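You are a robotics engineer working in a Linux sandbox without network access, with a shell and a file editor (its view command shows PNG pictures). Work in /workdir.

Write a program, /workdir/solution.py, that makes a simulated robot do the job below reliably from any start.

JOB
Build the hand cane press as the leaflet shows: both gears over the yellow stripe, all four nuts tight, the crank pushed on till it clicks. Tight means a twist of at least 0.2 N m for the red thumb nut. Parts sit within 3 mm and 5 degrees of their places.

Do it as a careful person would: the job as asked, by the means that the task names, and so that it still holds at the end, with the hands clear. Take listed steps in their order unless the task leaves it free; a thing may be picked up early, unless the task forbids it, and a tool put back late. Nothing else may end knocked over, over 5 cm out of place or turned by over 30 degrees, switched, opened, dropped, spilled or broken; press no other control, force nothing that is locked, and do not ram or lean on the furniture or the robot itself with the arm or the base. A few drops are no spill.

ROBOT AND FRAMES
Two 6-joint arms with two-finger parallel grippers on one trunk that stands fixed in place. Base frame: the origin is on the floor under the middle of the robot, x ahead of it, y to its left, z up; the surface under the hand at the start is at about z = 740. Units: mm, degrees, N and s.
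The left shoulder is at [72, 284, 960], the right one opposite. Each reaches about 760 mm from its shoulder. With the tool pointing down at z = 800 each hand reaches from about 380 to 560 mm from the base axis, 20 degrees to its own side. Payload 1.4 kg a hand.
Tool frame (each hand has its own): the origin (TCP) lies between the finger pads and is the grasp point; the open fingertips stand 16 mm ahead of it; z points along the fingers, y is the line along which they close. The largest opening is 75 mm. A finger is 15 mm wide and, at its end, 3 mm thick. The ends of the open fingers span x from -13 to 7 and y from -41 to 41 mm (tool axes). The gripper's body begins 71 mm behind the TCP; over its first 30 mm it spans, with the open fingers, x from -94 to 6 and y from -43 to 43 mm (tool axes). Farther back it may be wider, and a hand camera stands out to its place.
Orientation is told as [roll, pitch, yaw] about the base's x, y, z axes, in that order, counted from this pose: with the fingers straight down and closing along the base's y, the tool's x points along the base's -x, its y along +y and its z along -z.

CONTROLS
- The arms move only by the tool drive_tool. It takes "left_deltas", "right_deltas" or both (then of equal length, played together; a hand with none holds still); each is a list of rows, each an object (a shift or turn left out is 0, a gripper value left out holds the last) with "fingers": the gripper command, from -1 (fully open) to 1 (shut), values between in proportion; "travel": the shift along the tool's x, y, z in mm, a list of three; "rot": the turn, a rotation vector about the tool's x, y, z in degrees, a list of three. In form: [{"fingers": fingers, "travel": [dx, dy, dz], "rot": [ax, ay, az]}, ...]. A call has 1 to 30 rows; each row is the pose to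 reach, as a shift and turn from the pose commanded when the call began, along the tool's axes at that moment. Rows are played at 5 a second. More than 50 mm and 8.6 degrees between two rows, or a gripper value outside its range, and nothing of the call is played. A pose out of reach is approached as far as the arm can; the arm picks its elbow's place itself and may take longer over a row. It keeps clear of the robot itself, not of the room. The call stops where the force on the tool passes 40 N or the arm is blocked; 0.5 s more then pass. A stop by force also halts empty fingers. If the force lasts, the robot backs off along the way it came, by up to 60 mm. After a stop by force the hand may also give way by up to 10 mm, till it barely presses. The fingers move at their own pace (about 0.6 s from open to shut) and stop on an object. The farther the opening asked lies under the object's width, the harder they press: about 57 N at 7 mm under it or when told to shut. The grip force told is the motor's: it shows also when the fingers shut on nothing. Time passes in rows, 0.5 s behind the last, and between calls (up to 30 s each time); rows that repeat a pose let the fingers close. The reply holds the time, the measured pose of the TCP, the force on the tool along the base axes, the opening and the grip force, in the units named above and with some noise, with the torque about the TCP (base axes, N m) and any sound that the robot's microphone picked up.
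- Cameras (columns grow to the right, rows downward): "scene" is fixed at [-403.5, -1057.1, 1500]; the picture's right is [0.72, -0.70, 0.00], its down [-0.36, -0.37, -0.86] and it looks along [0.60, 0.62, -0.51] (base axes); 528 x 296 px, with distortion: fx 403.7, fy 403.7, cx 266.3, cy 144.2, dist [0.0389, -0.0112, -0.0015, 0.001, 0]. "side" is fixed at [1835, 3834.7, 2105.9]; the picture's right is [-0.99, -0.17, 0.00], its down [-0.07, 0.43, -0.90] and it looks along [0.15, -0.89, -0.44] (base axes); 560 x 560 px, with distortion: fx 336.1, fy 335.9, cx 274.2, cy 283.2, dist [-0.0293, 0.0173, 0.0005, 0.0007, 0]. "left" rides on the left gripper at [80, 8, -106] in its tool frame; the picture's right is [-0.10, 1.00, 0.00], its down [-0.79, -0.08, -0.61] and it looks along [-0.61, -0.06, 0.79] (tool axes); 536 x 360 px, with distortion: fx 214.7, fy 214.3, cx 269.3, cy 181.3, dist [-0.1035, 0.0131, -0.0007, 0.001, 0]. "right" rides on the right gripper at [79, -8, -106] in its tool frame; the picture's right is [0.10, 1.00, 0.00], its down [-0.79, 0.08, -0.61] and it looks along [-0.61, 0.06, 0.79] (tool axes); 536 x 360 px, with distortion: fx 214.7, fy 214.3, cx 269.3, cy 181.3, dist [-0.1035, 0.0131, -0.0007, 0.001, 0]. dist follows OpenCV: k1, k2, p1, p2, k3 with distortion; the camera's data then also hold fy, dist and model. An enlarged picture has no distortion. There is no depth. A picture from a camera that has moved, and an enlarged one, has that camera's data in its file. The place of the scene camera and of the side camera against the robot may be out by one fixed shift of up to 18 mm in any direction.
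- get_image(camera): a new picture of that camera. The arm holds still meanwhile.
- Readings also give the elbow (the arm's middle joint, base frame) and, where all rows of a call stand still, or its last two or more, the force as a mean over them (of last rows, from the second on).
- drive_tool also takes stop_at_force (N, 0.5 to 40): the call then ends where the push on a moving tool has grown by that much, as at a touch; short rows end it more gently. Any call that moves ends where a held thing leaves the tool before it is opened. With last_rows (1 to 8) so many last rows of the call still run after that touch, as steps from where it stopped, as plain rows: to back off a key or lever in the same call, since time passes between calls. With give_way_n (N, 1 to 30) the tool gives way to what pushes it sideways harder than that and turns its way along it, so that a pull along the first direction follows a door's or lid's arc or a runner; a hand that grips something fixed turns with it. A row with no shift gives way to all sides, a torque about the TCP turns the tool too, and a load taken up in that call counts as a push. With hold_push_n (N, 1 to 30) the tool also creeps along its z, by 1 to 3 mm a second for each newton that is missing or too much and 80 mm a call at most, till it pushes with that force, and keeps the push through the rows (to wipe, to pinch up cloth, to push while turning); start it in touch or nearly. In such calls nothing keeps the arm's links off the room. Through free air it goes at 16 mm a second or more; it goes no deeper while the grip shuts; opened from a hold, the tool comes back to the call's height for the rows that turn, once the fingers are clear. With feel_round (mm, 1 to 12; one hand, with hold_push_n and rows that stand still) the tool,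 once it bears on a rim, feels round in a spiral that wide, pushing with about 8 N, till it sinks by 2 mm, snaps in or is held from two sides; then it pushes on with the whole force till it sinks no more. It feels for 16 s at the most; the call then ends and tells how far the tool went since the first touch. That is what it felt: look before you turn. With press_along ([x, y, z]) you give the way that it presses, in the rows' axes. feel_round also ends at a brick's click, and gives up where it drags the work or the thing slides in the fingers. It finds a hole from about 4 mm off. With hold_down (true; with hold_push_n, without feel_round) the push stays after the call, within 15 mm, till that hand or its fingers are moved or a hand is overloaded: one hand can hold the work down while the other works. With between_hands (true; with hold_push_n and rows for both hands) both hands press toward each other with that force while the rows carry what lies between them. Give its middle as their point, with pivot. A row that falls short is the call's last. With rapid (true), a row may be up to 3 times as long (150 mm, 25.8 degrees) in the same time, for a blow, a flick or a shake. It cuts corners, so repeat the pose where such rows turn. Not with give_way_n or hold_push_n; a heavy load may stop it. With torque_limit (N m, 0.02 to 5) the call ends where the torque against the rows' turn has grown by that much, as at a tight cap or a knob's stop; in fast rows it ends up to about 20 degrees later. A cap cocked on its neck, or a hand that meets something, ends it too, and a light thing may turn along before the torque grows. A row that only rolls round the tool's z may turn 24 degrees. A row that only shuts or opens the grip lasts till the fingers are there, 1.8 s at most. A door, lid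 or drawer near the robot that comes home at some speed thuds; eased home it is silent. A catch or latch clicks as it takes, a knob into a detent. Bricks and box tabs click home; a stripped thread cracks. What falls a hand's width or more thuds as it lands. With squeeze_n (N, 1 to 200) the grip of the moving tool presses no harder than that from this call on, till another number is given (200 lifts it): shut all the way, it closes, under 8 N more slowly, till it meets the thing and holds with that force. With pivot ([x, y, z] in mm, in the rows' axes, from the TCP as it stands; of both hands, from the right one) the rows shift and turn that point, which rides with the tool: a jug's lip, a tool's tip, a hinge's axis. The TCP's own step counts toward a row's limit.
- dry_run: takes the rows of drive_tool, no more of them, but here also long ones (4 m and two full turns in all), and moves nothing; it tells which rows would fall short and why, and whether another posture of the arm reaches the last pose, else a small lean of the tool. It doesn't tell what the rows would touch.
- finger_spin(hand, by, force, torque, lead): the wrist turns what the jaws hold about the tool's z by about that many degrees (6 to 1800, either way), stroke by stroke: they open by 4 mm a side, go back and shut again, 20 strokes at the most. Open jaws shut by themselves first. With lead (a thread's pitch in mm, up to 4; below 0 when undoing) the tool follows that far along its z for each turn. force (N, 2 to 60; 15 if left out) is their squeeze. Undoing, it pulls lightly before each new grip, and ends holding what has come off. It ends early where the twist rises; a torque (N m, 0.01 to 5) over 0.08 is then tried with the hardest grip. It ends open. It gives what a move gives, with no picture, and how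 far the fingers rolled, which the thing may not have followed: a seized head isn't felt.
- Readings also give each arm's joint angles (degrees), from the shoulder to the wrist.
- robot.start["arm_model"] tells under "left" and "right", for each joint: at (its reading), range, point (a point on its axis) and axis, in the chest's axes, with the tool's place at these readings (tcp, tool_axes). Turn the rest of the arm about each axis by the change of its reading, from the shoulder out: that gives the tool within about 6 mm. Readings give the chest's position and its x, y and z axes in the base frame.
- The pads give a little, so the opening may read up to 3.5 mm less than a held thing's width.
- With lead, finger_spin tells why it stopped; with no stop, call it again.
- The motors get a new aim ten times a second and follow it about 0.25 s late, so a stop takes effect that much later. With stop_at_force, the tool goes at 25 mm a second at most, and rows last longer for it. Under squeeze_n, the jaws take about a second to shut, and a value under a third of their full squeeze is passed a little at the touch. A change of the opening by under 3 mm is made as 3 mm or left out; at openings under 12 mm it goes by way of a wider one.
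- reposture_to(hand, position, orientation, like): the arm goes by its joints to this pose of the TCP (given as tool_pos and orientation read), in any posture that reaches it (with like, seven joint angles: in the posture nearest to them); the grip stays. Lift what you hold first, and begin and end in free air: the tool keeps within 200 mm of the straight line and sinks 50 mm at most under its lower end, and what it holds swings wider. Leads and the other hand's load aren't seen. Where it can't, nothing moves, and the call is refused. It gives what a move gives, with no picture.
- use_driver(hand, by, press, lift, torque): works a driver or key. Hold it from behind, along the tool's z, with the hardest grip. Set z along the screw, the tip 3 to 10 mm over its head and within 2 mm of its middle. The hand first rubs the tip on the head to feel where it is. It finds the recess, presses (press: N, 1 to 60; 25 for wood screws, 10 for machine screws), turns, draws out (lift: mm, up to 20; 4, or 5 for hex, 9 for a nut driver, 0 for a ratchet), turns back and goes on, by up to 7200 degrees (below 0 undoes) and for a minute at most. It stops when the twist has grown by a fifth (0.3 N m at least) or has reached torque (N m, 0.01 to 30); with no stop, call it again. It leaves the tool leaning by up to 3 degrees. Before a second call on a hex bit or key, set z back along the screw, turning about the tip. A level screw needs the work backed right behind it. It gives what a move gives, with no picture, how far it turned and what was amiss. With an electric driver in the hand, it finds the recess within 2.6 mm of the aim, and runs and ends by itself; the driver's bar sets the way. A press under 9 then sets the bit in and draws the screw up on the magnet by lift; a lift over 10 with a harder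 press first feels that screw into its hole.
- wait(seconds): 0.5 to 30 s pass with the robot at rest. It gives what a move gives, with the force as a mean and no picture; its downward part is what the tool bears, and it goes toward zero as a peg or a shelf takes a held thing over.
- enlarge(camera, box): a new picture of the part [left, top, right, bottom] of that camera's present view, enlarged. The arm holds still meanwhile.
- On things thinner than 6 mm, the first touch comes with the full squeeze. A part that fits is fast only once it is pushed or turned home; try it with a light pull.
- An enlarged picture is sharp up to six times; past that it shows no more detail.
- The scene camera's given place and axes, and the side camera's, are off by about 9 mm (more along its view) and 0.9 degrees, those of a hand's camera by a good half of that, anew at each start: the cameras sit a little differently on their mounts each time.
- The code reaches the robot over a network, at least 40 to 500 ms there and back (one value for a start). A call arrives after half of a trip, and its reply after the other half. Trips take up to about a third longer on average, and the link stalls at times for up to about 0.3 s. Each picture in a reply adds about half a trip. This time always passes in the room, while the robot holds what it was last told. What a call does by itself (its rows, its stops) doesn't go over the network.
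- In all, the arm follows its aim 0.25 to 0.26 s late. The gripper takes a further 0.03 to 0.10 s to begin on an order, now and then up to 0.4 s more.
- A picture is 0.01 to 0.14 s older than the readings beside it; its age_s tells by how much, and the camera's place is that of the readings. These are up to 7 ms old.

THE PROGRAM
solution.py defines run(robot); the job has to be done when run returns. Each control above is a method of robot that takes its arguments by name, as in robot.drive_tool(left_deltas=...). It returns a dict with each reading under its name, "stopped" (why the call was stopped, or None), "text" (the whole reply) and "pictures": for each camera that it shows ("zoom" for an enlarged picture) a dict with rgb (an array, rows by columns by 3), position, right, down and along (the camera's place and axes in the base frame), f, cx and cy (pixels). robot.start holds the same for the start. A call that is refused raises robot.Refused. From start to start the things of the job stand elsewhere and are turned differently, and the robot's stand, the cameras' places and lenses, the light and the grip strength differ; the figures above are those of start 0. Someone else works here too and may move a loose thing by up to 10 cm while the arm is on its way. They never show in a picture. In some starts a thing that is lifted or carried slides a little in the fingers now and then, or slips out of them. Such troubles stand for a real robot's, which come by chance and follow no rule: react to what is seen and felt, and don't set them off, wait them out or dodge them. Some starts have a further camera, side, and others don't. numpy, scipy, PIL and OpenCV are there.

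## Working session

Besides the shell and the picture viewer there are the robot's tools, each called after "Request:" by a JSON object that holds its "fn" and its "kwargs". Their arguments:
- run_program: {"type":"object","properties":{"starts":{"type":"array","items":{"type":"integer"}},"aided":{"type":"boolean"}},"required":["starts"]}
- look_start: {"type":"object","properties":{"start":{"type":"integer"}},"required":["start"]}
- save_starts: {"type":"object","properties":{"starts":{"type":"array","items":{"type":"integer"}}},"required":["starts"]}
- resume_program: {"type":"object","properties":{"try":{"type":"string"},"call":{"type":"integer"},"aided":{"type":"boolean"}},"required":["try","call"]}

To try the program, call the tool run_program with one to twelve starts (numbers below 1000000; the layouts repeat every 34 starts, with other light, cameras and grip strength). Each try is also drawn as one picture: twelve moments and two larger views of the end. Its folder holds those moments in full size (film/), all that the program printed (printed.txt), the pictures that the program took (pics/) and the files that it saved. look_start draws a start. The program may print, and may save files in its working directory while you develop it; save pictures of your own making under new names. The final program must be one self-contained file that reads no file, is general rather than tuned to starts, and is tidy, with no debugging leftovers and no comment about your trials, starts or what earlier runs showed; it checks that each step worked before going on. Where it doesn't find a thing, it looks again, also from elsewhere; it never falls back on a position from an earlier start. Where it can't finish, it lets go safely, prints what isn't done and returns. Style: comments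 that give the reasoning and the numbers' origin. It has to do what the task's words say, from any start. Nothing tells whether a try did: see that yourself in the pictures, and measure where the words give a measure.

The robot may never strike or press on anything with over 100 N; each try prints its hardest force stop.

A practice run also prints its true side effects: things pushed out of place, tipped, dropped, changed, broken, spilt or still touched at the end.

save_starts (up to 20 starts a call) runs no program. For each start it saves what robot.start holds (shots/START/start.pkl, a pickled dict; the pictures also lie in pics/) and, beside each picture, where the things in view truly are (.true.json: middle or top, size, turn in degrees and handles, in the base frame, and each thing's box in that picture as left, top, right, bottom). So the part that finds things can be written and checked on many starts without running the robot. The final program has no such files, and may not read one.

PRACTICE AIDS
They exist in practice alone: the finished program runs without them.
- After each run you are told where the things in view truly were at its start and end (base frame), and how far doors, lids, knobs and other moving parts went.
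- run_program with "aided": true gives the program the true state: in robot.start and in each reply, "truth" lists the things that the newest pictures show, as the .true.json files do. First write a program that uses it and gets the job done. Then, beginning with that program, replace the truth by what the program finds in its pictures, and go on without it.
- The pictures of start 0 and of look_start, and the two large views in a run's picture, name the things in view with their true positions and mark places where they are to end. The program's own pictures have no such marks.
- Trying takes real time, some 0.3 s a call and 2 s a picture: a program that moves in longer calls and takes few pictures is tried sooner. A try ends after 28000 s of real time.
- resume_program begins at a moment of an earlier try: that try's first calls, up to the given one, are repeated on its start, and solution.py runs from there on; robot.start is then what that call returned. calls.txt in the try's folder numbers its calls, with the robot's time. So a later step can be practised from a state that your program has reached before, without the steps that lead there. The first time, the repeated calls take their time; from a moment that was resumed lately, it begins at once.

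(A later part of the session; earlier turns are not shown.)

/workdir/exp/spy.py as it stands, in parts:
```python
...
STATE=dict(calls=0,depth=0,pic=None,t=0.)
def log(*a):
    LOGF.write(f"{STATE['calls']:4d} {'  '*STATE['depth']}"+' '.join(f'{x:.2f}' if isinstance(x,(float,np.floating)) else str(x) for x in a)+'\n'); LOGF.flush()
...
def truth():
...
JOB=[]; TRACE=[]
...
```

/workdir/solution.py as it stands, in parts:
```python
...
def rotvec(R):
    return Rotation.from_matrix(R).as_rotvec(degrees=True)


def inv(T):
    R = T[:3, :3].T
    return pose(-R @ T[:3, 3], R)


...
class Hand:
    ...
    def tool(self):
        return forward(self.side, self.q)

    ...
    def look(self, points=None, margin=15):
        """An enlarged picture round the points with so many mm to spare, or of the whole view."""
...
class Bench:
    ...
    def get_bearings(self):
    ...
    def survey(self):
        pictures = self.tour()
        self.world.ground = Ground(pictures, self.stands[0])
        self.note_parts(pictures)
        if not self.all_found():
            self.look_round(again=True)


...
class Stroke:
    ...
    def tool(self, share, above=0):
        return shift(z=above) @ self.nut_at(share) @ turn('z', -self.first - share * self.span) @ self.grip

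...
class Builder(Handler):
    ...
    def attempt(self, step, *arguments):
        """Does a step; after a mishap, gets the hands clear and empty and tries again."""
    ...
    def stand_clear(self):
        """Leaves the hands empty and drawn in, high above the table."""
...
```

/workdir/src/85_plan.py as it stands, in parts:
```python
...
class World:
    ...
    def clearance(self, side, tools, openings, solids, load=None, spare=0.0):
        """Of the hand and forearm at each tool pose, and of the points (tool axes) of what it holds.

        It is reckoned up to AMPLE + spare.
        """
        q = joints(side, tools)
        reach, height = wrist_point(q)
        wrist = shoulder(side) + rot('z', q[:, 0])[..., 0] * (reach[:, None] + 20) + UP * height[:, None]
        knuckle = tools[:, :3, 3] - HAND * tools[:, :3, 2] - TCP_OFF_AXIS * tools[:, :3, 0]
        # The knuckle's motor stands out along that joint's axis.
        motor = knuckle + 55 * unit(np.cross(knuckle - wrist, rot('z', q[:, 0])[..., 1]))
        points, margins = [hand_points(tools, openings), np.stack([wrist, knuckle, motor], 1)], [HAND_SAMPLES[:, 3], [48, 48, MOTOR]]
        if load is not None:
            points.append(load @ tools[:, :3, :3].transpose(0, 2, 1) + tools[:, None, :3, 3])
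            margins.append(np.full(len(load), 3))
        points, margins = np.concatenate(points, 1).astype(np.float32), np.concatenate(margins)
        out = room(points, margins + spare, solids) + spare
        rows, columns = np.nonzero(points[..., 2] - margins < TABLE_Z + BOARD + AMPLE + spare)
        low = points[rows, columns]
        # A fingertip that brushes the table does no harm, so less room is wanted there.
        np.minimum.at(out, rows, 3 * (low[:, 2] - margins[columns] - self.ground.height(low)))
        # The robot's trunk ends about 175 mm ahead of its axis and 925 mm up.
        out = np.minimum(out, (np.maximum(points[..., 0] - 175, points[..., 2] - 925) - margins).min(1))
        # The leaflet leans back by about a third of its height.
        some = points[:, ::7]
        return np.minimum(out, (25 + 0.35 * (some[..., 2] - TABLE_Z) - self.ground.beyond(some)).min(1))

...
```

```bash
cd /workdir; grep -E -B2 -A4 "grip 0 -> [0-9.]* [0-9]\.[0-9] " runs/03[0-9]*/log.txt runs/02[5-9]*/log.txt | cut -c1-190 | head -70; grep -n "def take" -A40 src/60_hand* | head -60
```

```text
runs/030_start58/log.txt- 989     nut_height -> 7.56
runs/030_start58/log.txt- 990     play 2 {} True M [0.02, 0.13, 0.0] F [ 5.  -5.4  6.3] lag [-10.3   8.  -13.3   2.8   3.4  -0.4]
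runs/030_start58/log.txt: 991     left grip 0 -> 0.00 2.6 moved [-9.6  9.8 -3.1  2.7  2.4 -0.4]
runs/030_start58/log.txt- 992     left grip 42 -> 42.20 0.0 moved [ 3.7 -2.1 -0.4 -0.3 -0.8  0.3]
runs/030_start58/log.txt- 992     nut_height left nut>[ 64.  30. 175.] T[433.2  98.8 742.6] (8.50,4.50,1)
runs/030_start58/log.txt- 993       best nut 0.89 1.00 [ 0.5 -0.6 -1.1  0.1  0.2 -1.8]
runs/030_start58/log.txt- 993     nut_height -> 7.37
--
runs/030_start58/log.txt-1014     nut_height -> 7.49
runs/030_start58/log.txt-1015     play 2 {} True M [-0.08, 0.04, -0.01] F [-7.   9.3 -2.7] lag [ -6.9   5.  -12.6   2.1   2.5  -0.3]
runs/030_start58/log.txt:1016     left grip 0 -> 0.00 0.5 moved [-8.3  9.7 -0.7  2.8  1.9 -0.4]
runs/030_start58/log.txt-1017     left grip 42 -> 42.20 0.0 moved [ 0.9 -0.9 -0.2 -0.2 -0.2  0. ]
runs/030_start58/log.txt-1017     nut_height left nut>[ 64.  30. 175.] T[433.2  98.  742.3] (8.50,4.50,1)
runs/030_start58/log.txt-1018       best nut 0.88 1.00 [ 0.9 -0.  -1.4  0.1 -0.  -1.5]
runs/030_start58/log.txt-1018     nut_height -> 7.12
--
runs/030_start58/log.txt-1039     nut_height -> 7.60
runs/030_start58/log.txt-1040     play 2 {} True M [-0.04, -0.06, 0.02] F [-9.  10.  -2.5] lag [ -6.9   4.9 -12.1   2.1   2.6  -0. ]
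runs/030_start58/log.txt:1041     left grip 0 -> 0.00 0.4 moved [-8.8  9.4 -0.7  2.8  2.  -0.3]
runs/030_start58/log.txt-1042     left grip 42 -> 41.80 0.0 moved [ 9.4 -9.2  0.9 -2.4 -2.3  0.1]
runs/030_start58/log.txt-1042     nut_height left nut>[ 64.  30. 175.] T[434.   97.9 742. ] (8.50,4.50,1)
runs/030_start58/log.txt-1043       best nut 0.85 0.96 [-0.4  0.7 -1.9  0.2  0.4 -1. ]
runs/030_start58/log.txt-1043     nut_height -> 6.63
--
runs/030_start58/log.txt-1109     nut_height -> 7.58
runs/030_start58/log.txt-1110     play 2 {} True M [0.0, 0.13, -0.03] F [ 3.3 -4.2  5.6] lag [ -7.2   7.1 -12.8   2.2   2.6   0.1]
runs/030_start58/log.txt:1111     left grip 0 -> 0.40 0.2 moved [-8.8 10.7 -1.1  2.9  2.1 -0.1]
runs/030_start58/log.txt-1112     left grip 42 -> 41.60 0.1 moved [10.8 -9.8  0.7 -2.6 -2.5  0.1]
runs/030_start58/log.txt-1112     nut_height left nut>[ 64.  30. 175.] T[433.5  97.8 741.1] (8.50,4.50,1)
runs/030_start58/log.txt-1113       best nut 0.86 0.94 [ 0.5  0.2 -1.3  0.2  0.3 -2.3]
runs/030_start58/log.txt-1113     nut_height -> 7.16
--
runs/034_start66/log.txt- 353       !! drive_tool stopped in row 2 (right hand): the force on the tool passed its limit at 40 N (the readings are from after the stop); the commanded pose is 
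runs/034_start66/log.txt- 355       right settle [482.2 -33.3 937.1] miss [ 54.8  25.6  -8.4   5.2 -12.2  -0.3] F [-9.2 -4.1 -2.8] open 42.10
runs/034_start66/log.txt: 356       right grip 0 -> 0.80 0.0 moved [ 2.4  1.2  3.3  0.3 -0.8  0.1]
runs/034_start66/log.txt- 357       right grip 42 -> 42.50 0.0 moved [ -3.4  -1.7 -13.1  -0.9   1.8   0. ]
runs/034_start66/log.txt- 358       !! drive_tool stopped in row 3 (right hand): the force on the tool passed its limit at 40 N (the readings are from after the stop); the commanded pose is 
runs/034_start66/log.txt- 360       right glide [536.   -8.3 943.9] miss [  2.1   0.6 -36.1   0.9   1.4   0. ] F [5.5 1.8 1.1] open 42.50
runs/034_start66/log.txt- 360       see_nut . 0
--
runs/034_start67/log.txt- 386       left settle [471.2  22.9 933.4] miss [-1.  -0.9  3.6 -0.3 -0.2 -0.1] F [ 3.9 -4.4  1. ] open 42.20
runs/034_start67/log.txt- 387       !! drive_tool stopped in row 1 (left hand): the held thing left the tool; the commanded pose is now the measured one stopped in row 1 (left hand): the hel
runs/034_start67/log.txt: 389       left grip 0 -> 0.00 6.1 moved [-2.9 -0.6  6.4 -0.1  0.1 -0.4]
runs/034_start67/log.txt- 390       left grip 42 -> 42.20 0.1 moved [-0.4  0.2 -4.4  0.2  0.2 -0.1]
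runs/034_start67/log.txt- 391       left glide [466.9  21.6 963.9] miss [ 3.6 -3.2  4.1 -1.3 -1.4  0. ] F [-7.9  8.3 -4.5] open 42.20
runs/034_start67/log.txt- 391       see_nut . 0
runs/034_start67/log.txt- 391         sight left T[442.6  88.8 741.8] 2.50
--
runs/029_start46/log.txt- 823     nut_height -> None
runs/029_start46/log.txt- 824     play 2 {} True M [-0.02, -0.04, -0.03] F [-5.5 -1.  -1. ] lag [ 1.8 -0.5 -1.3  0.2  0.2  0.1]
runs/029_start46/log.txt: 825     right grip 0 -> 0.70 0.0 moved [ 1.4  0.4  1.6  0.2 -0.2  0.2]
runs/029_start46/log.txt- 826     right grip 42 -> 41.40 0.0 moved [ 0.2  0.1 -0.8 -0.   0.  -0. ]
runs/029_start46/log.txt- 826     nut_height right nut>[ 64.  30. 175.] T[436.2   1.6 738.1] (8.50,4.50,1)
runs/029_start46/log.txt- 827       best nut 0.23 1.00 [-0.3 -0.5  1.5  1.2  0.5  1.7]
runs/029_start46/log.txt- 827     nut_height -> None
85:    def take(self, reply, command):
86-        self.note(reply, command)
87-        self.clicked |= any(sound in reply['text'].partition('heard:')[2] for sound in ('click', 'snap'))
88-        self.stopped = reply['stopped'] or 'out of reach' in reply['text']
89-        if self.stopped:      # that moves the commands of both arms, by amounts that the reply doesn't tell
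90-            self.mate.reply = reply
91-            self.mate.resync()
92-            self.resync()
93-
94-    # -- motion --------------------------------------------------------------
95-    def aim_for(self, q):
96-        """What the motors are told for a true posture."""
97-        return np.clip(q - self.error(q) + self.droop(q),
98-                       LOWEST + (-20, -20, -4, 0.5, 0.5, 0.5), HIGHEST + (20, 5, 5, -0.5, -0.5, -0.5))
99-
100-    def rows(self, aims, opening=None):
101-        """drive_tool rows for a list of joint aims, and the command that they end at."""
102-        poses = forward(self.side, np.array([self.aim_for(q) for q in aims]))
103-        rows = [{'travel': D[:3, 3].tolist(), 'rot': rotvec(D[:3, :3]).tolist()} for D in inv(self.command) @ poses]
104-        if opening is not None:
105-            for row in rows:
106-                row['fingers'] = float(np.clip(1 - 2 * opening / WIDEST, -1, 1))
107-        return rows, poses[-1]
108-
109-    def spaced(self, aims, rapid=False):
110-        """The aims with more put in between where a row would be too long for drive_tool."""
111-        last, longer = joints(self.side, self.command), 3 if rapid else 1
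112-        last, out = last + self.error(last) - self.droop(last), []
113-        for q in aims:
114-            for n in itertools.count(1):
115-                steps = np.linspace(last, q, n + 1)
116-                T = forward(self.side, np.array([self.aim_for(s) for s in steps]))
117-                if norm(np.diff(T[:, :3, 3], axis=0)).max() < 46 * longer and max(
118-                        norm(rotvec(a[:3, :3].T @ b[:3, :3])) for a, b in zip(T, T[1:])) < 7.9 * longer:
119-                    break
120-            out += list(steps[1:])
121-            last = q
122-        return out
123-
124-    def play(self, aims, opening=None, **options):
125-        """Plays joint aims, one a row. False if the robot stopped on the way."""
```

```bash
cd /workdir; sed -i 's/\[48, 48, MOTOR\]/[48, 48, 32]/' src/85_plan.py; cat > exp/r10.py <<'E'
def trial_bed(job):
    real=job.bed_pan
    def bed(hand,place,press):
        c=STATE['calls']; log('HELDZ',hand.name,inv(hand.held)[:3,3]); truth()
        try: real(hand,place,press)
        finally:
            c=STATE['calls']-c
            hand.look(); T=inv(press)@hand.tool@hand.held; log('BED calls',c,T[:3,3],rotvec(T[:3,:3])); truth()
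    job.bed_pan=bed
@guarded
def run(robot):
    job=Builder(robot); JOB[:]=[job]
    job.get_bearings(); job.survey()
    job.attempt(job.draw_near,job.end_costs)
    trial_bed(job); job.attempt(job.fit_one,job.steps[0]); truth()
    job.attempt(job.fit_one,job.steps[1]); truth()
    job.stand_clear()
E
cat exp/o.py; tools/build.sh 99 exp/spy.py exp/o.py exp/r10.py; python3 -c "import ast;ast.parse(open('solution.py').read())"
```

```text
LIMIT=680
```

Request:
{"fn": "run_program", "kwargs": {"starts": [34,102,136,51,94,90,46,83], "aided": true}}

```text
start 34: the program ran to its end; ended at 426 s after 280 calls; force stops 0; side effects: none; picture: runs/044_start34/film.png
truly, at the start (base frame, mm): short-shafted roller middle [718.0, -128.0, 780.0], turned -168.0 degrees; hand press frame middle [532.0, -334.0, 831.0], turned -135.0 degrees; long-shafted roller middle [786.0, -189.0, 780.0], turned -170.0 degrees; juice pan middle [683.0, -36.0, 761.0], turned -124.0 degrees; pulp strainer middle [608.0, -147.0, 758.0], turned -124.0 degrees; feed plate middle [647.0, 59.0, 760.0], turned 49.0 degrees; brass bearing block middle [319.0, -374.0, 762.0], turned 40.0 degrees; white spacer block middle [383.0, -400.0, 775.0], turned 70.0 degrees; black top block middle [293.0, -307.0, 761.0], turned 178.0 degrees; clamp bridge middle [448.0, -491.0, 755.0], turned -135.0 degrees; brass bearing block middle [225.0, -596.0, 757.0], turned -109.0 degrees; white spacer block middle [337.0, -485.0, 775.0], turned -135.0 degrees; black top block middle [231.0, -379.0, 761.0], turned -135.0 degrees; clamp bridge middle [395.0, -544.0, 755.0], turned -135.0 degrees; red thumb nut middle [369.0, -333.0, 752.0], turned 134.0 degrees; red thumb nut middle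 [209.0, -433.0, 756.0], turned -171.0 degrees
truly, at the end (base frame, mm): short-shafted roller middle [718.0, -128.0, 780.0], turned -172.0 degrees; hand press frame middle [435.0, -245.0, 831.0], turned -135.0 degrees; long-shafted roller middle [786.0, -189.0, 780.0], turned -174.0 degrees; juice pan middle [433.0, -244.0, 768.0], turned -135.0 degrees; pulp strainer middle [431.0, -244.0, 769.0], turned -135.0 degrees; feed plate middle [647.0, 59.0, 760.0], turned 49.0 degrees; brass bearing block middle [319.0, -374.0, 762.0], turned 40.0 degrees; white spacer block middle [383.0, -400.0, 775.0], turned 70.0 degrees; black top block middle [293.0, -307.0, 761.0], turned 178.0 degrees; clamp bridge middle [448.0, -491.0, 755.0], turned -135.0 degrees; brass bearing block middle [225.0, -596.0, 757.0], turned -109.0 degrees; white spacer block middle [337.0, -485.0, 775.0], turned -135.0 degrees; black top block middle [231.0, -379.0, 761.0], turned -135.0 degrees; clamp bridge middle [395.0, -544.0, 755.0], turned -135.0 degrees; red thumb nut middle [515.0, -56.0, 752.0], turned -137.0 degrees; red thumb nut middle [209.0, -433.0, 756.0], turned -171.0 degrees

start 102: the program ran to its end; ended at 584 s after 365 calls; force stops 0; side effects: none; picture: runs/044_start102/film.png
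truly, at the start (base frame, mm): short-shafted roller middle [718.0, -128.0, 780.0], turned -168.0 degrees; hand press frame middle [532.0, -334.0, 831.0], turned -135.0 degrees; long-shafted roller middle [786.0, -189.0, 780.0], turned -170.0 degrees; juice pan middle [683.0, -36.0, 761.0], turned -124.0 degrees; pulp strainer middle [608.0, -147.0, 758.0], turned -124.0 degrees; feed plate middle [647.0, 59.0, 760.0], turned 49.0 degrees; brass bearing block middle [319.0, -374.0, 762.0], turned 40.0 degrees; white spacer block middle [383.0, -400.0, 775.0], turned 70.0 degrees; black top block middle [293.0, -307.0, 761.0], turned 178.0 degrees; clamp bridge middle [448.0, -491.0, 755.0], turned -135.0 degrees; brass bearing block middle [225.0, -596.0, 757.0], turned -109.0 degrees; white spacer block middle [337.0, -485.0, 775.0], turned -135.0 degrees; black top block middle [231.0, -379.0, 761.0], turned -135.0 degrees; clamp bridge middle [395.0, -544.0, 755.0], turned -135.0 degrees; red thumb nut middle [369.0, -333.0, 752.0], turned 134.0 degrees; red thumb nut middle [209.0, -433.0, 756.0], turned -171.0 degrees
truly, at the end (base frame, mm): short-shafted roller middle [718.0, -128.0, 780.0], turned -175.0 degrees; hand press frame middle [432.0, -241.0, 831.0], turned -136.0 degrees; long-shafted roller middle [786.0, -189.0, 780.0], turned -177.0 degrees; juice pan middle [430.0, -241.0, 768.0], turned -136.0 degrees; pulp strainer middle [431.0, -240.0, 769.0], turned -137.0 degrees; feed plate middle [647.0, 59.0, 760.0], turned 49.0 degrees; brass bearing block middle [319.0, -374.0, 762.0], turned 40.0 degrees; white spacer block middle [383.0, -400.0, 775.0], turned 70.0 degrees; black top block middle [293.0, -307.0, 761.0], turned 178.0 degrees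; clamp bridge middle [448.0, -491.0, 755.0], turned -135.0 degrees; brass bearing block middle [225.0, -596.0, 757.0], turned -109.0 degrees; white spacer block middle [337.0, -485.0, 775.0], turned -135.0 degrees; clamp bridge middle [395.0, -544.0, 755.0], turned -135.0 degrees; red thumb nut middle [500.0, -25.0, 752.0], turned -138.0 degrees; red thumb nut middle [302.0, -634.0, 756.0], turned 34.0 degrees; red thumb nut middle [213.0, -520.0, 756.0], turned -135.0 degrees

start 136: the program ran to its end; ended at 293 s after 147 calls; force stops 0; side effects: none; picture: runs/044_start136/film.png
truly, at the start (base frame, mm): short-shafted roller middle [718.0, -128.0, 780.0], turned -168.0 degrees; hand press frame middle [532.0, -334.0, 831.0], turned -135.0 degrees; long-shafted roller middle [786.0, -189.0, 780.0], turned -170.0 degrees; juice pan middle [683.0, -36.0, 761.0], turned -124.0 degrees; pulp strainer middle [608.0, -147.0, 758.0], turned -124.0 degrees; feed plate middle [647.0, 59.0, 760.0], turned 49.0 degrees; brass bearing block middle [319.0, -374.0, 762.0], turned 40.0 degrees; white spacer block middle [383.0, -400.0, 775.0], turned 70.0 degrees; black top block middle [293.0, -307.0, 761.0], turned 178.0 degrees; clamp bridge middle [448.0, -491.0, 755.0], turned -135.0 degrees; brass bearing block middle [225.0, -596.0, 757.0], turned -109.0 degrees; white spacer block middle [337.0, -485.0, 775.0], turned -135.0 degrees; black top block middle [231.0, -379.0, 761.0], turned -135.0 degrees; clamp bridge middle [395.0, -544.0, 755.0], turned -135.0 degrees; red thumb nut middle [369.0, -333.0, 752.0], turned 134.0 degrees; red thumb nut middle [209.0, -433.0, 756.0], turned -171.0 degrees
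truly, at the end (base frame, mm): short-shafted roller middle [718.0, -128.0, 780.0], turned -168.0 degrees; hand press frame middle [431.0, -240.0, 831.0], turned -136.0 degrees; long-shafted roller middle [786.0, -189.0, 780.0], turned -170.0 degrees; juice pan middle [683.0, -36.0, 761.0], turned -124.0 degrees; pulp strainer middle [608.0, -147.0, 758.0], turned -124.0 degrees; feed plate middle [647.0, 59.0, 760.0], turned 49.0 degrees; brass bearing block middle [319.0, -374.0, 762.0], turned 40.0 degrees; white spacer block middle [383.0, -400.0, 775.0], turned 70.0 degrees; black top block middle [293.0, -307.0, 761.0], turned 178.0 degrees; clamp bridge middle [448.0, -491.0, 755.0], turned -135.0 degrees; brass bearing block middle [225.0, -596.0, 757.0], turned -109.0 degrees; white spacer block middle [337.0, -485.0, 775.0], turned -135.0 degrees; black top block middle [231.0, -379.0, 761.0], turned -135.0 degrees; clamp bridge middle [395.0, -544.0, 755.0], turned -135.0 degrees; red thumb nut middle [507.0, -68.0, 752.0], turned -138.0 degrees; red thumb nut middle [209.0, -433.0, 756.0], turned -171.0 degrees
not place.part])
                                         ~~~~~~~~~~~^^^^^^^^^^^^^^^^^^^^^^^^^^^^^^^^^^^^^^^^^^^^^^^
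  File "solution.py", line 2728, in g
    try: r=f(s,*a,**k)
           ~^^^^^^^^^^
  File "solution.py", line 2417, in put_in
    hand, place, drop = self.fetch(places)
                        ~~~~~~~~~~^^^^^^^^
  File "solution.py", line 2728, in g
    try: r=f(s,*a,**k)
           ~^^^^^^^^^^
  File "solution.py", line 2261, in fetch
    raise Unfinished(f'neither hand can reach the place of the {kind.name}')
<run_path>.Unfinished: neither hand can reach the place of the pan

start 51: the program ran to its end; ended at 447 s after 282 calls; force stops 0; side effects: none; picture: runs/044_start51/film.png
truly, at the start (base frame, mm): short-shafted roller middle [599.0, 257.0, 780.0], turned -124.0 degrees; hand press frame middle [613.0, -13.0, 831.0], turned -89.0 degrees; long-shafted roller middle [690.0, 263.0, 780.0], turned -126.0 degrees; juice pan middle [454.0, 378.0, 758.0], turned 70.0 degrees; pulp strainer middle [536.0, 164.0, 758.0], turned -78.0 degrees; feed plate middle [400.0, 222.0, 757.0], turned -69.0 degrees; brass bearing block middle [478.0, -133.0, 760.0], turned -174.0 degrees; white spacer block middle [581.0, -180.0, 775.0], turned -90.0 degrees; black top block middle [431.0, -180.0, 761.0], turned -90.0 degrees; clamp bridge middle [664.0, -180.0, 755.0], turned -90.0 degrees; brass bearing block middle [517.0, -311.0, 762.0], turned -153.0 degrees; white spacer block middle [494.0, -206.0, 775.0], turned -60.0 degrees; black top block middle [410.0, -277.0, 761.0], turned -2.0 degrees; clamp bridge middle [664.0, -255.0, 755.0], turned -90.0 degrees; red thumb nut middle [407.0, -340.0, 756.0], turned -82.0 degrees; red thumb nut middle [489.0, -317.0, 756.0], turned -90.0 degrees
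truly, at the end (base frame, mm): short-shafted roller middle [599.0, 257.0, 780.0], turned -121.0 degrees; hand press frame middle [434.0, -15.0, 831.0], turned -90.0 degrees; long-shafted roller middle [690.0, 263.0, 780.0], turned -123.0 degrees; juice pan middle [434.0, -16.0, 768.0], turned -89.0 degrees; pulp strainer middle [432.0, -14.0, 769.0], turned -89.0 degrees; feed plate middle [400.0, 222.0, 757.0], turned -69.0 degrees; brass bearing block middle [468.0, 256.0, 762.0], turned -71.0 degrees; white spacer block middle [581.0, -180.0, 775.0], turned -90.0 degrees; black top block middle [431.0, -180.0, 761.0], turned -90.0 degrees; clamp bridge middle [664.0, -180.0, 755.0], turned -90.0 degrees; brass bearing block middle [517.0, -311.0, 762.0], turned -153.0 degrees; white spacer block middle [494.0, -206.0, 775.0], turned -60.0 degrees; black top block middle [410.0, -277.0, 761.0], turned -2.0 degrees; clamp bridge middle [664.0, -255.0, 755.0], turned -90.0 degrees; red thumb nut middle [407.0, -340.0, 756.0], turned -82.0 degrees; red thumb nut middle [489.0, -317.0, 756.0], turned -90.0 degrees

start 94: the program ran to its end; ended at 286 s after 199 calls; force stops 0; side effects: none; picture: runs/044_start94/film.png
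truly, at the start (base frame, mm): short-shafted roller middle [543.0, 306.0, 780.0], turned -119.0 degrees; hand press frame middle [565.0, 33.0, 831.0], turned -88.0 degrees; long-shafted roller middle [634.0, 311.0, 780.0], turned -122.0 degrees; juice pan middle [453.0, 345.0, 761.0], turned -79.0 degrees; pulp strainer middle [478.0, 214.0, 758.0], turned -79.0 degrees; feed plate middle [390.0, 268.0, 760.0], turned -79.0 degrees; brass bearing block middle [456.0, -130.0, 762.0], turned -90.0 degrees; white spacer block middle [497.0, -113.0, 775.0], turned 18.0 degrees; black top block middle [370.0, -169.0, 761.0], turned 90.0 degrees; clamp bridge middle [614.0, -130.0, 755.0], turned -90.0 degrees; brass bearing block middle [445.0, -267.0, 762.0], turned 123.0 degrees; white spacer block middle [451.0, -191.0, 775.0], turned -69.0 degrees; black top block middle [367.0, -226.0, 761.0], turned 165.0 degrees; clamp bridge middle [539.0, -291.0, 755.0], turned -160.0 degrees; red thumb nut middle [356.0, -336.0, 756.0], turned -7.0 degrees; red thumb nut middle [361.0, -94.0, 756.0], turned -4.0 degrees
truly, at the end (base frame, mm): short-shafted roller middle [543.0, 306.0, 780.0], turned -132.0 degrees; hand press frame middle [432.0, 28.0, 831.0], turned -87.0 degrees; long-shafted roller middle [634.0, 311.0, 780.0], turned -134.0 degrees; juice pan middle [432.0, 27.0, 768.0], turned -87.0 degrees; pulp strainer middle [430.0, 28.0, 769.0], turned -87.0 degrees; feed plate middle [390.0, 268.0, 760.0], turned -79.0 degrees; brass bearing block middle [456.0, -130.0, 762.0], turned -90.0 degrees; white spacer block middle [497.0, -113.0, 775.0], turned 18.0 degrees; black top block middle [370.0, -169.0, 761.0], turned 90.0 degrees; clamp bridge middle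 [614.0, -130.0, 755.0], turned -90.0 degrees; brass bearing block middle [445.0, -267.0, 762.0], turned 123.0 degrees; white spacer block middle [451.0, -191.0, 775.0], turned -69.0 degrees; black top block middle [367.0, -226.0, 761.0], turned 165.0 degrees; clamp bridge middle [539.0, -291.0, 755.0], turned -160.0 degrees; red thumb nut middle [356.0, -336.0, 756.0], turned -7.0 degrees; red thumb nut middle [329.0, 190.0, 748.0], turned -58.0 degrees

start 90: the program ran to its end; ended at 471 s after 288 calls; force stops 0; side effects: none; picture: runs/044_start90/film.png
truly, at the start (base frame, mm): short-shafted roller middle [549.0, 357.0, 780.0], turned -110.0 degrees; hand press frame middle [584.0, 77.0, 831.0], turned -89.0 degrees; long-shafted roller middle [640.0, 363.0, 780.0], turned -113.0 degrees; juice pan middle [363.0, 417.0, 761.0], turned -158.0 degrees; pulp strainer middle [486.0, 264.0, 758.0], turned -78.0 degrees; feed plate middle [397.0, 317.0, 760.0], turned -78.0 degrees; brass bearing block middle [456.0, -80.0, 762.0], turned -90.0 degrees; white spacer block middle [500.0, -78.0, 775.0], turned 19.0 degrees; black top block middle [355.0, -91.0, 761.0], turned 136.0 degrees; clamp bridge middle [614.0, -80.0, 755.0], turned -90.0 degrees; brass bearing block middle [456.0, -155.0, 762.0], turned -90.0 degrees; white spacer block middle [487.0, -295.0, 771.0], turned -178.0 degrees; black top block middle [381.0, -155.0, 761.0], turned -90.0 degrees; clamp bridge middle [614.0, -155.0, 755.0], turned -90.0 degrees; red thumb nut middle [448.0, -30.0, 751.0], turned 139.0 degrees; red thumb nut middle [329.0, -264.0, 752.0], turned -179.0 degrees
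truly, at the end (base frame, mm): short-shafted roller middle [549.0, 357.0, 780.0], turned -134.0 degrees; hand press frame middle [438.0, 74.0, 831.0], turned -87.0 degrees; long-shafted roller middle [640.0, 363.0, 780.0], turned -136.0 degrees; juice pan middle [437.0, 74.0, 768.0], turned 93.0 degrees; pulp strainer middle [437.0, 74.0, 769.0], turned -88.0 degrees; feed plate middle [397.0, 317.0, 760.0], turned -78.0 degrees; brass bearing block middle [456.0, -80.0, 762.0], turned -90.0 degrees; white spacer block middle [500.0, -78.0, 775.0], turned 19.0 degrees; black top block middle [355.0, -91.0, 761.0], turned 136.0 degrees; clamp bridge middle [614.0, -80.0, 755.0], turned -90.0 degrees; brass bearing block middle [456.0, -155.0, 762.0], turned -90.0 degrees; white spacer block middle [487.0, -295.0, 771.0], turned -178.0 degrees; black top block middle [381.0, -155.0, 761.0], turned -90.0 degrees; clamp bridge middle [614.0, -155.0, 755.0], turned -90.0 degrees; red thumb nut middle [340.0, 237.0, 748.0], turned -135.0 degrees; red thumb nut middle [329.0, -264.0, 752.0], turned -179.0 degrees

start 46: the program ran to its end; ended at 428 s after 216 calls; force stops 0; side effects: none; picture: runs/044_start46/film.png
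truly, at the start (base frame, mm): short-shafted roller middle [549.0, 257.0, 780.0], turned -118.0 degrees; hand press frame middle [563.0, -10.0, 831.0], turned -90.0 degrees; long-shafted roller middle [640.0, 263.0, 780.0], turned -121.0 degrees; juice pan middle [458.0, 295.0, 761.0], turned -78.0 degrees; pulp strainer middle [486.0, 164.0, 758.0], turned -78.0 degrees; feed plate middle [397.0, 217.0, 760.0], turned -78.0 degrees; brass bearing block middle [486.0, -127.0, 758.0], turned 84.0 degrees; white spacer block middle [531.0, -180.0, 775.0], turned -90.0 degrees; black top block middle [384.0, -197.0, 761.0], turned -17.0 degrees; brass bearing block middle [432.0, -275.0, 762.0], turned 101.0 degrees; white spacer block middle [509.0, -237.0, 775.0], turned 175.0 degrees; black top block middle [381.0, -255.0, 761.0], turned -90.0 degrees; red thumb nut middle [374.0, -299.0, 756.0], turned 7.0 degrees; red thumb nut middle [439.0, -317.0, 756.0], turned -90.0 degrees; red thumb nut middle [413.0, -147.0, 756.0], turned -173.0 degrees; red thumb nut middle [451.0, -207.0, 756.0], turned -66.0 degrees
truly, at the end (base frame, mm): short-shafted roller middle [549.0, 257.0, 780.0], turned -166.0 degrees; hand press frame middle [440.0, -11.0, 831.0], turned -91.0 degrees; long-shafted roller middle [639.0, 264.0, 780.0], turned -152.0 degrees; juice pan middle [441.0, -11.0, 768.0], turned -90.0 degrees; pulp strainer middle [439.0, -11.0, 769.0], turned -90.0 degrees; feed plate middle [397.0, 217.0, 760.0], turned -78.0 degrees; brass bearing block middle [382.0, -368.0, 761.0], turned 51.0 degrees; white spacer block middle [531.0, -180.0, 775.0], turned -90.0 degrees; black top block middle [384.0, -197.0, 761.0], turned -17.0 degrees; clamp bridge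 middle [614.0, -180.0, 755.0], turned -90.0 degrees; brass bearing block middle [432.0, -275.0, 762.0], turned 101.0 degrees; white spacer block middle [509.0, -237.0, 775.0], turned 175.0 degrees; black top block middle [381.0, -255.0, 761.0], turned -90.0 degrees; clamp bridge middle [614.0, -255.0, 755.0], turned -90.0 degrees; red thumb nut middle [374.0, -299.0, 756.0], turned 7.0 degrees; red thumb nut middle [439.0, -317.0, 756.0], turned -90.0 degrees

start 83: the program ran to its end; ended at 399 s after 285 calls; force stops 0; side effects: none; picture: runs/044_start83/film.png
truly, at the start (base frame, mm): short-shafted roller middle [648.0, 279.0, 780.0], turned -127.0 degrees; hand press frame middle [663.0, -10.0, 831.0], turned -90.0 degrees; long-shafted roller middle [739.0, 277.0, 780.0], turned -129.0 degrees; juice pan middle [551.0, 321.0, 761.0], turned 95.0 degrees; pulp strainer middle [577.0, 192.0, 758.0], turned -83.0 degrees; feed plate middle [455.0, 278.0, 759.0], turned 61.0 degrees; brass bearing block middle [521.0, -198.0, 762.0], turned 128.0 degrees; white spacer block middle [631.0, -180.0, 775.0], turned -90.0 degrees; black top block middle [504.0, -136.0, 758.0], turned -161.0 degrees; clamp bridge middle [714.0, -178.0, 755.0], turned -145.0 degrees; brass bearing block middle [556.0, -255.0, 762.0], turned -90.0 degrees; white spacer block middle [577.0, -300.0, 775.0], turned -104.0 degrees; black top block middle [481.0, -255.0, 761.0], turned -90.0 degrees; clamp bridge middle [714.0, -255.0, 755.0], turned -90.0 degrees; red thumb nut middle [454.0, -305.0, 756.0], turned -179.0 degrees; red thumb nut middle [539.0, -317.0, 756.0], turned -90.0 degrees
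truly, at the end (base frame, mm): short-shafted roller middle [648.0, 279.0, 780.0], turned -141.0 degrees; hand press frame middle [458.0, -10.0, 831.0], turned -91.0 degrees; long-shafted roller middle [739.0, 277.0, 780.0], turned -140.0 degrees; juice pan middle [457.0, -11.0, 768.0], turned -90.0 degrees; pulp strainer middle [455.0, -10.0, 769.0], turned -90.0 degrees; feed plate middle [455.0, 278.0, 759.0], turned 61.0 degrees; brass bearing block middle [521.0, -198.0, 762.0], turned 128.0 degrees; white spacer block middle [631.0, -180.0, 775.0], turned -90.0 degrees; black top block middle [502.0, 171.0, 761.0], turned -180.0 degrees; clamp bridge middle [714.0, -178.0, 755.0], turned -145.0 degrees; brass bearing block middle [556.0, -255.0, 762.0], turned -90.0 degrees; white spacer block middle [577.0, -300.0, 775.0], turned -104.0 degrees; black top block middle [481.0, -255.0, 761.0], turned -90.0 degrees; clamp bridge middle [714.0, -255.0, 755.0], turned -90.0 degrees; red thumb nut middle [454.0, -305.0, 756.0], turned -179.0 degrees; red thumb nut middle [539.0, -317.0, 756.0], turned -90.0 degrees
```

```bash
cd /workdir; for s in 34 102 51 94 90 46 83; do echo == $s; grep -E "HELDZ|BED|TRUTH|MISHAP|leant|!!|undo" runs/044_start$s/log.txt | cut -c1-150 | tail -14; done; echo; tail -25 runs/044_start136/log.txt | cut -c1-160
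```

```text
== 34
  69     !! drive_tool None left hand out of reach, approached as far as the arm can: row 12 (row 12: the arm would meet the other arm; short by 30.0 
 107       !! drive_tool stopped in row 1 (left hand): the held thing left the tool; the commanded pose is now the measured one stopped in row 1 (left
 174       MISHAP the pan has slid too far in the fingers
 222     HELDZ right [45.   0.4 21.8]
 222     TRUTH [435.0, -245.0] -135.00 juice[-1,0,33]y0t0 white[146,73,35]y25t0 black[144,-57,21]y-47t0
 225     BED calls 2 [ 1.1 -1.1 27.6] [-0.  -0.2  0.1]
 225     TRUTH [435.0, -245.0] -135.00 juice[1,-1,28]y0t0 white[146,73,35]y25t0 black[144,-57,21]y-47t0
 231 TRUTH [435.0, -245.0] -135.00 juice[1,-1,28]y0t0 white[146,73,35]y25t0 black[144,-57,21]y-47t0
 278 TRUTH [435.0, -245.0] -135.00 juice[1,-2,28]y0t0 pulp[2,-4,29]y0t0 white[146,73,35]y25t0 black[144,-57,21]y-47t0
== 102
  68     !! drive_tool None left hand out of reach, approached as far as the arm can: row 11 (row 11: the arm would meet the other arm; short by 15.0 
 167       MISHAP the pan has slid too far in the fingers
 182       MISHAP the pan has slid too far in the fingers
 197       MISHAP the pan has slid too far in the fingers
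 222       MISHAP the pan has slid too far in the fingers
 237       MISHAP the pan has slid too far in the fingers
 252       MISHAP the pan has slid too far in the fingers
 297     HELDZ right [45.6  0.4 16.9]
 297     TRUTH [432.0, -241.0] -136.00 juice[0,1,34]y0t1 white[146,80,35]y26t0 black[146,-49,21]y-46t0
 300     BED calls 2 [ 1.6 -0.6 27.9] [-0.2  0.   0.2]
 300     TRUTH [432.0, -241.0] -136.00 juice[1,1,28]y0t0 white[146,80,35]y26t0 black[146,-49,21]y-46t0
 306 TRUTH [432.0, -241.0] -136.00 juice[1,1,28]y0t0 white[146,80,35]y26t0 black[146,-49,21]y-46t0
 363 TRUTH [432.0, -241.0] -136.00 juice[1,-1,28]y0t0 pulp[0,-1,29]y-1t0 white[146,80,35]y26t0 black[146,-49,21]y-46t0
== 51
 130         MISHAP the pan has slid too far in the fingers
 162         MISHAP the pan has slid too far in the fingers
 212     HELDZ left [-41.5   0.4   2.8]
 212     TRUTH [434.0, -15.0] -90.00 juice[0,-1,33]y0t1
 215     BED calls 2 [-1.6 -0.3 27.5] [-0.2  0.7  0.1]
 215     TRUTH [434.0, -15.0] -90.00 juice[-1,-1,28]y0t0
 221 TRUTH [434.0, -15.0] -90.00 juice[0,-1,28]y0t0
 280 TRUTH [434.0, -15.0] -90.00 juice[1,0,28]y1t0 pulp[-1,-2,29]y1t0
== 94
 140     HELDZ left [-45.5   0.    5.9]
 140     TRUTH [432.0, 28.0] -87.00 juice[1,0,35]y0t1 white[144,58,35]y-75t0
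 143     BED calls 2 [-1.  -2.1 28. ] [-0.   0.5 -0.1]
 143     TRUTH [432.0, 28.0] -87.00 juice[-1,-1,28]y0t1 white[144,58,35]y-75t0
 152 TRUTH [432.0, 28.0] -87.00 juice[-1,-1,28]y0t0 white[144,58,35]y-75t0
 197 TRUTH [432.0, 28.0] -87.00 juice[1,0,28]y0t0 pulp[0,-2,29]y0t0 white[144,58,35]y-75t0
== 90
 173         MISHAP the pan has slid too far in the fingers
 224     HELDZ left [-45.5   0.4   5.3]
 224     TRUTH [438.0, 74.0] -87.00 juice[1,1,34]y0t1
 227     BED calls 2 [-0.2 -1.1 28.2] [-0.4  0.2  0.1]
 227     TRUTH [438.0, 74.0] -87.00 juice[1,-1,28]y0t0
 236 TRUTH [438.0, 74.0] -87.00 juice[1,-1,28]y0t0
 286 TRUTH [438.0, 74.0] -87.00 juice[0,-1,28]y0t0 pulp[0,-1,29]y-1t0
== 46
 156     HELDZ left [-43.7  -0.3   4.8]
 156     TRUTH [440.0, -11.0] -91.00 juice[0,1,34]y0t1 red[136,-25,16]y-82t0
 159     BED calls 2 [-2.2 -0.3 28.8] [-0.1  0.4  0.1]
 159     TRUTH [440.0, -11.0] -91.00 juice[-1,0,28]y0t0 red[136,-25,16]y-82t0
 165 TRUTH [440.0, -11.0] -91.00 juice[-1,0,28]y0t0 red[136,-25,16]y-82t0
 214 TRUTH [440.0, -11.0] -91.00 juice[0,1,28]y1t0 pulp[0,-1,29]y1t0 red[136,-25,16]y-82t0
== 83
 145       MISHAP the pan has slid too far in the fingers
 195     HELDZ left [-44.2   0.9   7. ]
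 195     TRUTH [458.0, -10.0] -91.00 juice[-1,-1,33]y-1t1
 198     BED calls 2 [-1.7 -2.1 28.9] [0.1 0.4 0.2]
 198     TRUTH [458.0, -10.0] -91.00 juice[-2,-1,28]y-1t1
 204 TRUTH [458.0, -10.0] -91.00 juice[-2,-1,28]y-1t0
 283 TRUTH [458.0, -10.0] -91.00 juice[1,-1,28]y1t0 pulp[0,-3,29]y1t0

         ~^^^^^^^^^^^^
  File "solution.py", line 2833, in run
    trial_bed(job); job.attempt(job.fit_one,job.steps[0]); truth()
                    ~~~~~~~~~~~^^^^^^^^^^^^^^^^^^^^^^^^^^
  File "solution.py", line 2600, in attempt
    return step(*arguments)
  File "solution.py", line 2728, in g
    try: r=f(s,*a,**k)
           ~^^^^^^^^^^
  File "solution.py", line 2584, in fit_one
    hand, place = begun[0] if begun else self.put_in([place for place in places if not place.part])
                                         ~~~~~~~~~~~^^^^^^^^^^^^^^^^^^^^^^^^^^^^^^^^^^^^^^^^^^^^^^^
  File "solution.py", line 2728, in g
    try: r=f(s,*a,**k)
           ~^^^^^^^^^^
  File "solution.py", line 2417, in put_in
    hand, place, drop = self.fetch(places)
                        ~~~~~~~~~~^^^^^^^^
  File "solution.py", line 2728, in g
    try: r=f(s,*a,**k)
           ~^^^^^^^^^^
  File "solution.py", line 2261, in fetch
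    raise Unfinished(f'neither hand can reach the place of the {kind.name}')
<run_path>.Unfinished: neither hand can reach the place of the pan
```

```bash
cd /workdir; cp /tmp/solution_041.py solution.py; cmp solution.py runs/041_start102/solution.py && echo "solution.py = run 041's version"; ls -l --time-style=full-iso runs/044_start34/log.txt runs/044_start102/log.txt; grep -c "slid too far" runs/04[23]_start*/log.txt; sed -n 160,176p runs/044_start102/log.txt >/dev/null; grep -n -B8 -m2 "slid too far" runs/044_start102/log.txt runs/044_start51/log.txt | cut -c1-190
```

```text
solution.py = run 041's version
-rw-r--r-- 1 agent agent 56341 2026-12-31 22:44:55.942590908 +0000 runs/044_start102/log.txt
-rw-r--r-- 1 agent agent 41816 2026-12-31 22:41:58.350585417 +0000 runs/044_start34/log.txt
runs/042_start102/log.txt:0
runs/042_start105/log.txt:0
runs/042_start107/log.txt:1
runs/042_start139/log.txt:0
runs/042_start140/log.txt:0
runs/042_start143/log.txt:0
runs/042_start34/log.txt:0
runs/042_start39/log.txt:0
runs/042_start89/log.txt:1
runs/042_start90/log.txt:0
runs/042_start93/log.txt:1
runs/042_start94/log.txt:1
runs/043_start102/log.txt:0
runs/043_start136/log.txt:0
runs/043_start34/log.txt:0
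runs/043_start39/log.txt:0
runs/043_start90/log.txt:0
runs/043_start94/log.txt:0
runs/044_start102/log.txt-333- 165         right grip 0 -> 57.00 56.1 moved [ 0.1  0.4 -0.1 -0.  -0.   0. ]
runs/044_start102/log.txt-334- 166         right glide [ 503.3 -411.7  831.9] miss [-1.5  0.3 -4.2  0.2  0.7 -0. ] F [-1.1  0.4 -3.2] open 57.00
runs/044_start102/log.txt-335- 166         check_hold right
runs/044_start102/log.txt-336- 167           best pan 0.83 0.76 [-0.7 -0.4 -0.4  2.2 -1.6 -0.1]
runs/044_start102/log.txt-337- 167         check_hold -> True
runs/044_start102/log.txt-338- 167       take -> (498,0)
runs/044_start102/log.txt-339- 167     fetch -> (right,pan>[ 0.  0. 28.],0.00)
runs/044_start102/log.txt-340- 167     insert right pan>[ 0.  0. 28.] 0.00
runs/044_start102/log.txt:341: 167       MISHAP the pan has slid too far in the fingers
--
runs/044_start102/log.txt-370- 180         right grip 0 -> 57.40 57.3 moved [-0.1  0.1 -1.6  0.1 -0.1  0.1]
runs/044_start102/log.txt-371- 181         right glide [ 503.1 -412.2  829.7] miss [-1.4  1.2 -4.   0.1  0.6  0. ] F [ 8.4 -1.9 -3.1] open 57.40
runs/044_start102/log.txt-372- 181         check_hold right
runs/044_start102/log.txt-373- 182           best pan 0.84 0.75 [-0.9 -1.2 -0.5  2.3 -1.3 -0.7]
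runs/044_start102/log.txt-374- 182         check_hold -> True
runs/044_start102/log.txt-375- 182       take -> (498,0)
runs/044_start102/log.txt-376- 182     fetch -> (right,pan>[ 0.  0. 28.],0.00)
runs/044_start102/log.txt-377- 182     insert right pan>[ 0.  0. 28.] 0.00
runs/044_start102/log.txt:378: 182       MISHAP the pan has slid too far in the fingers
--
runs/044_start51/log.txt-267- 128       left glide [439.8  16.3 924.6] miss [-1.4  1.4 -4.1  0.3  0.7  0.1] F [ 3.8 -2.9 -2.5] open 57.50
runs/044_start51/log.txt-268- 128       line_up left pan>[ 0.  0. 28.] T[  2.    0.2 180. ] T[438.3 -26.6 741.6]
runs/044_start51/log.txt-269- 128         sight left T[438.3 -26.6 741.6] 2.50
runs/044_start51/log.txt-270- 129           fit ['frame'] 0.67 701 [-2.  -2.2  0.4 -0.2  0.2 -0.1]
runs/044_start51/log.txt-271- 129         sight -> T[436.3 -28.8 742. ]
runs/044_start51/log.txt-272- 129         check_hold left T[436.3 -28.8 742. ]
runs/044_start51/log.txt-273- 130           best pan 0.83 0.72 [-0.2  0.2  1.  -1.4  0.  -0.1]
runs/044_start51/log.txt-274- 130         check_hold -> True
runs/044_start51/log.txt:275: 130         MISHAP the pan has slid too far in the fingers
--
runs/044_start51/log.txt-339- 160       left glide [440.1  15.3 924.3] miss [-0.5  1.5 -5.6  0.3  0.6  0.2] F [ 2.2 -0.3 -2.1] open 57.50
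runs/044_start51/log.txt-340- 160       line_up left pan>[ 0.  0. 28.] T[  2.    0.2 180. ] T[437.5 -26.9 741.4]
runs/044_start51/log.txt-341- 160         sight left T[437.5 -26.9 741.4] 2.50
runs/044_start51/log.txt-342- 161           fit ['frame'] 0.65 695 [-1.  -1.7  0.5 -0.  -0.3 -0.2]
runs/044_start51/log.txt-343- 161         sight -> T[436.5 -28.6 741.9]
runs/044_start51/log.txt-344- 161         check_hold left T[436.5 -28.6 741.9]
runs/044_start51/log.txt-345- 162           best pan 0.82 0.73 [-0.   0.1  1.4 -2.2 -0.1  0.1]
runs/044_start51/log.txt-346- 162         check_hold -> True
runs/044_start51/log.txt:347: 162         MISHAP the pan has slid too far in the fingers
```

Request:
{"fn": "save_starts", "kwargs": {"starts": [0]}}

```text
shots/0: start.pkl, pics/000_scene.true.json, pics/000_right.true.json, pics/000_left.true.json, pics/000_side.true.json
```

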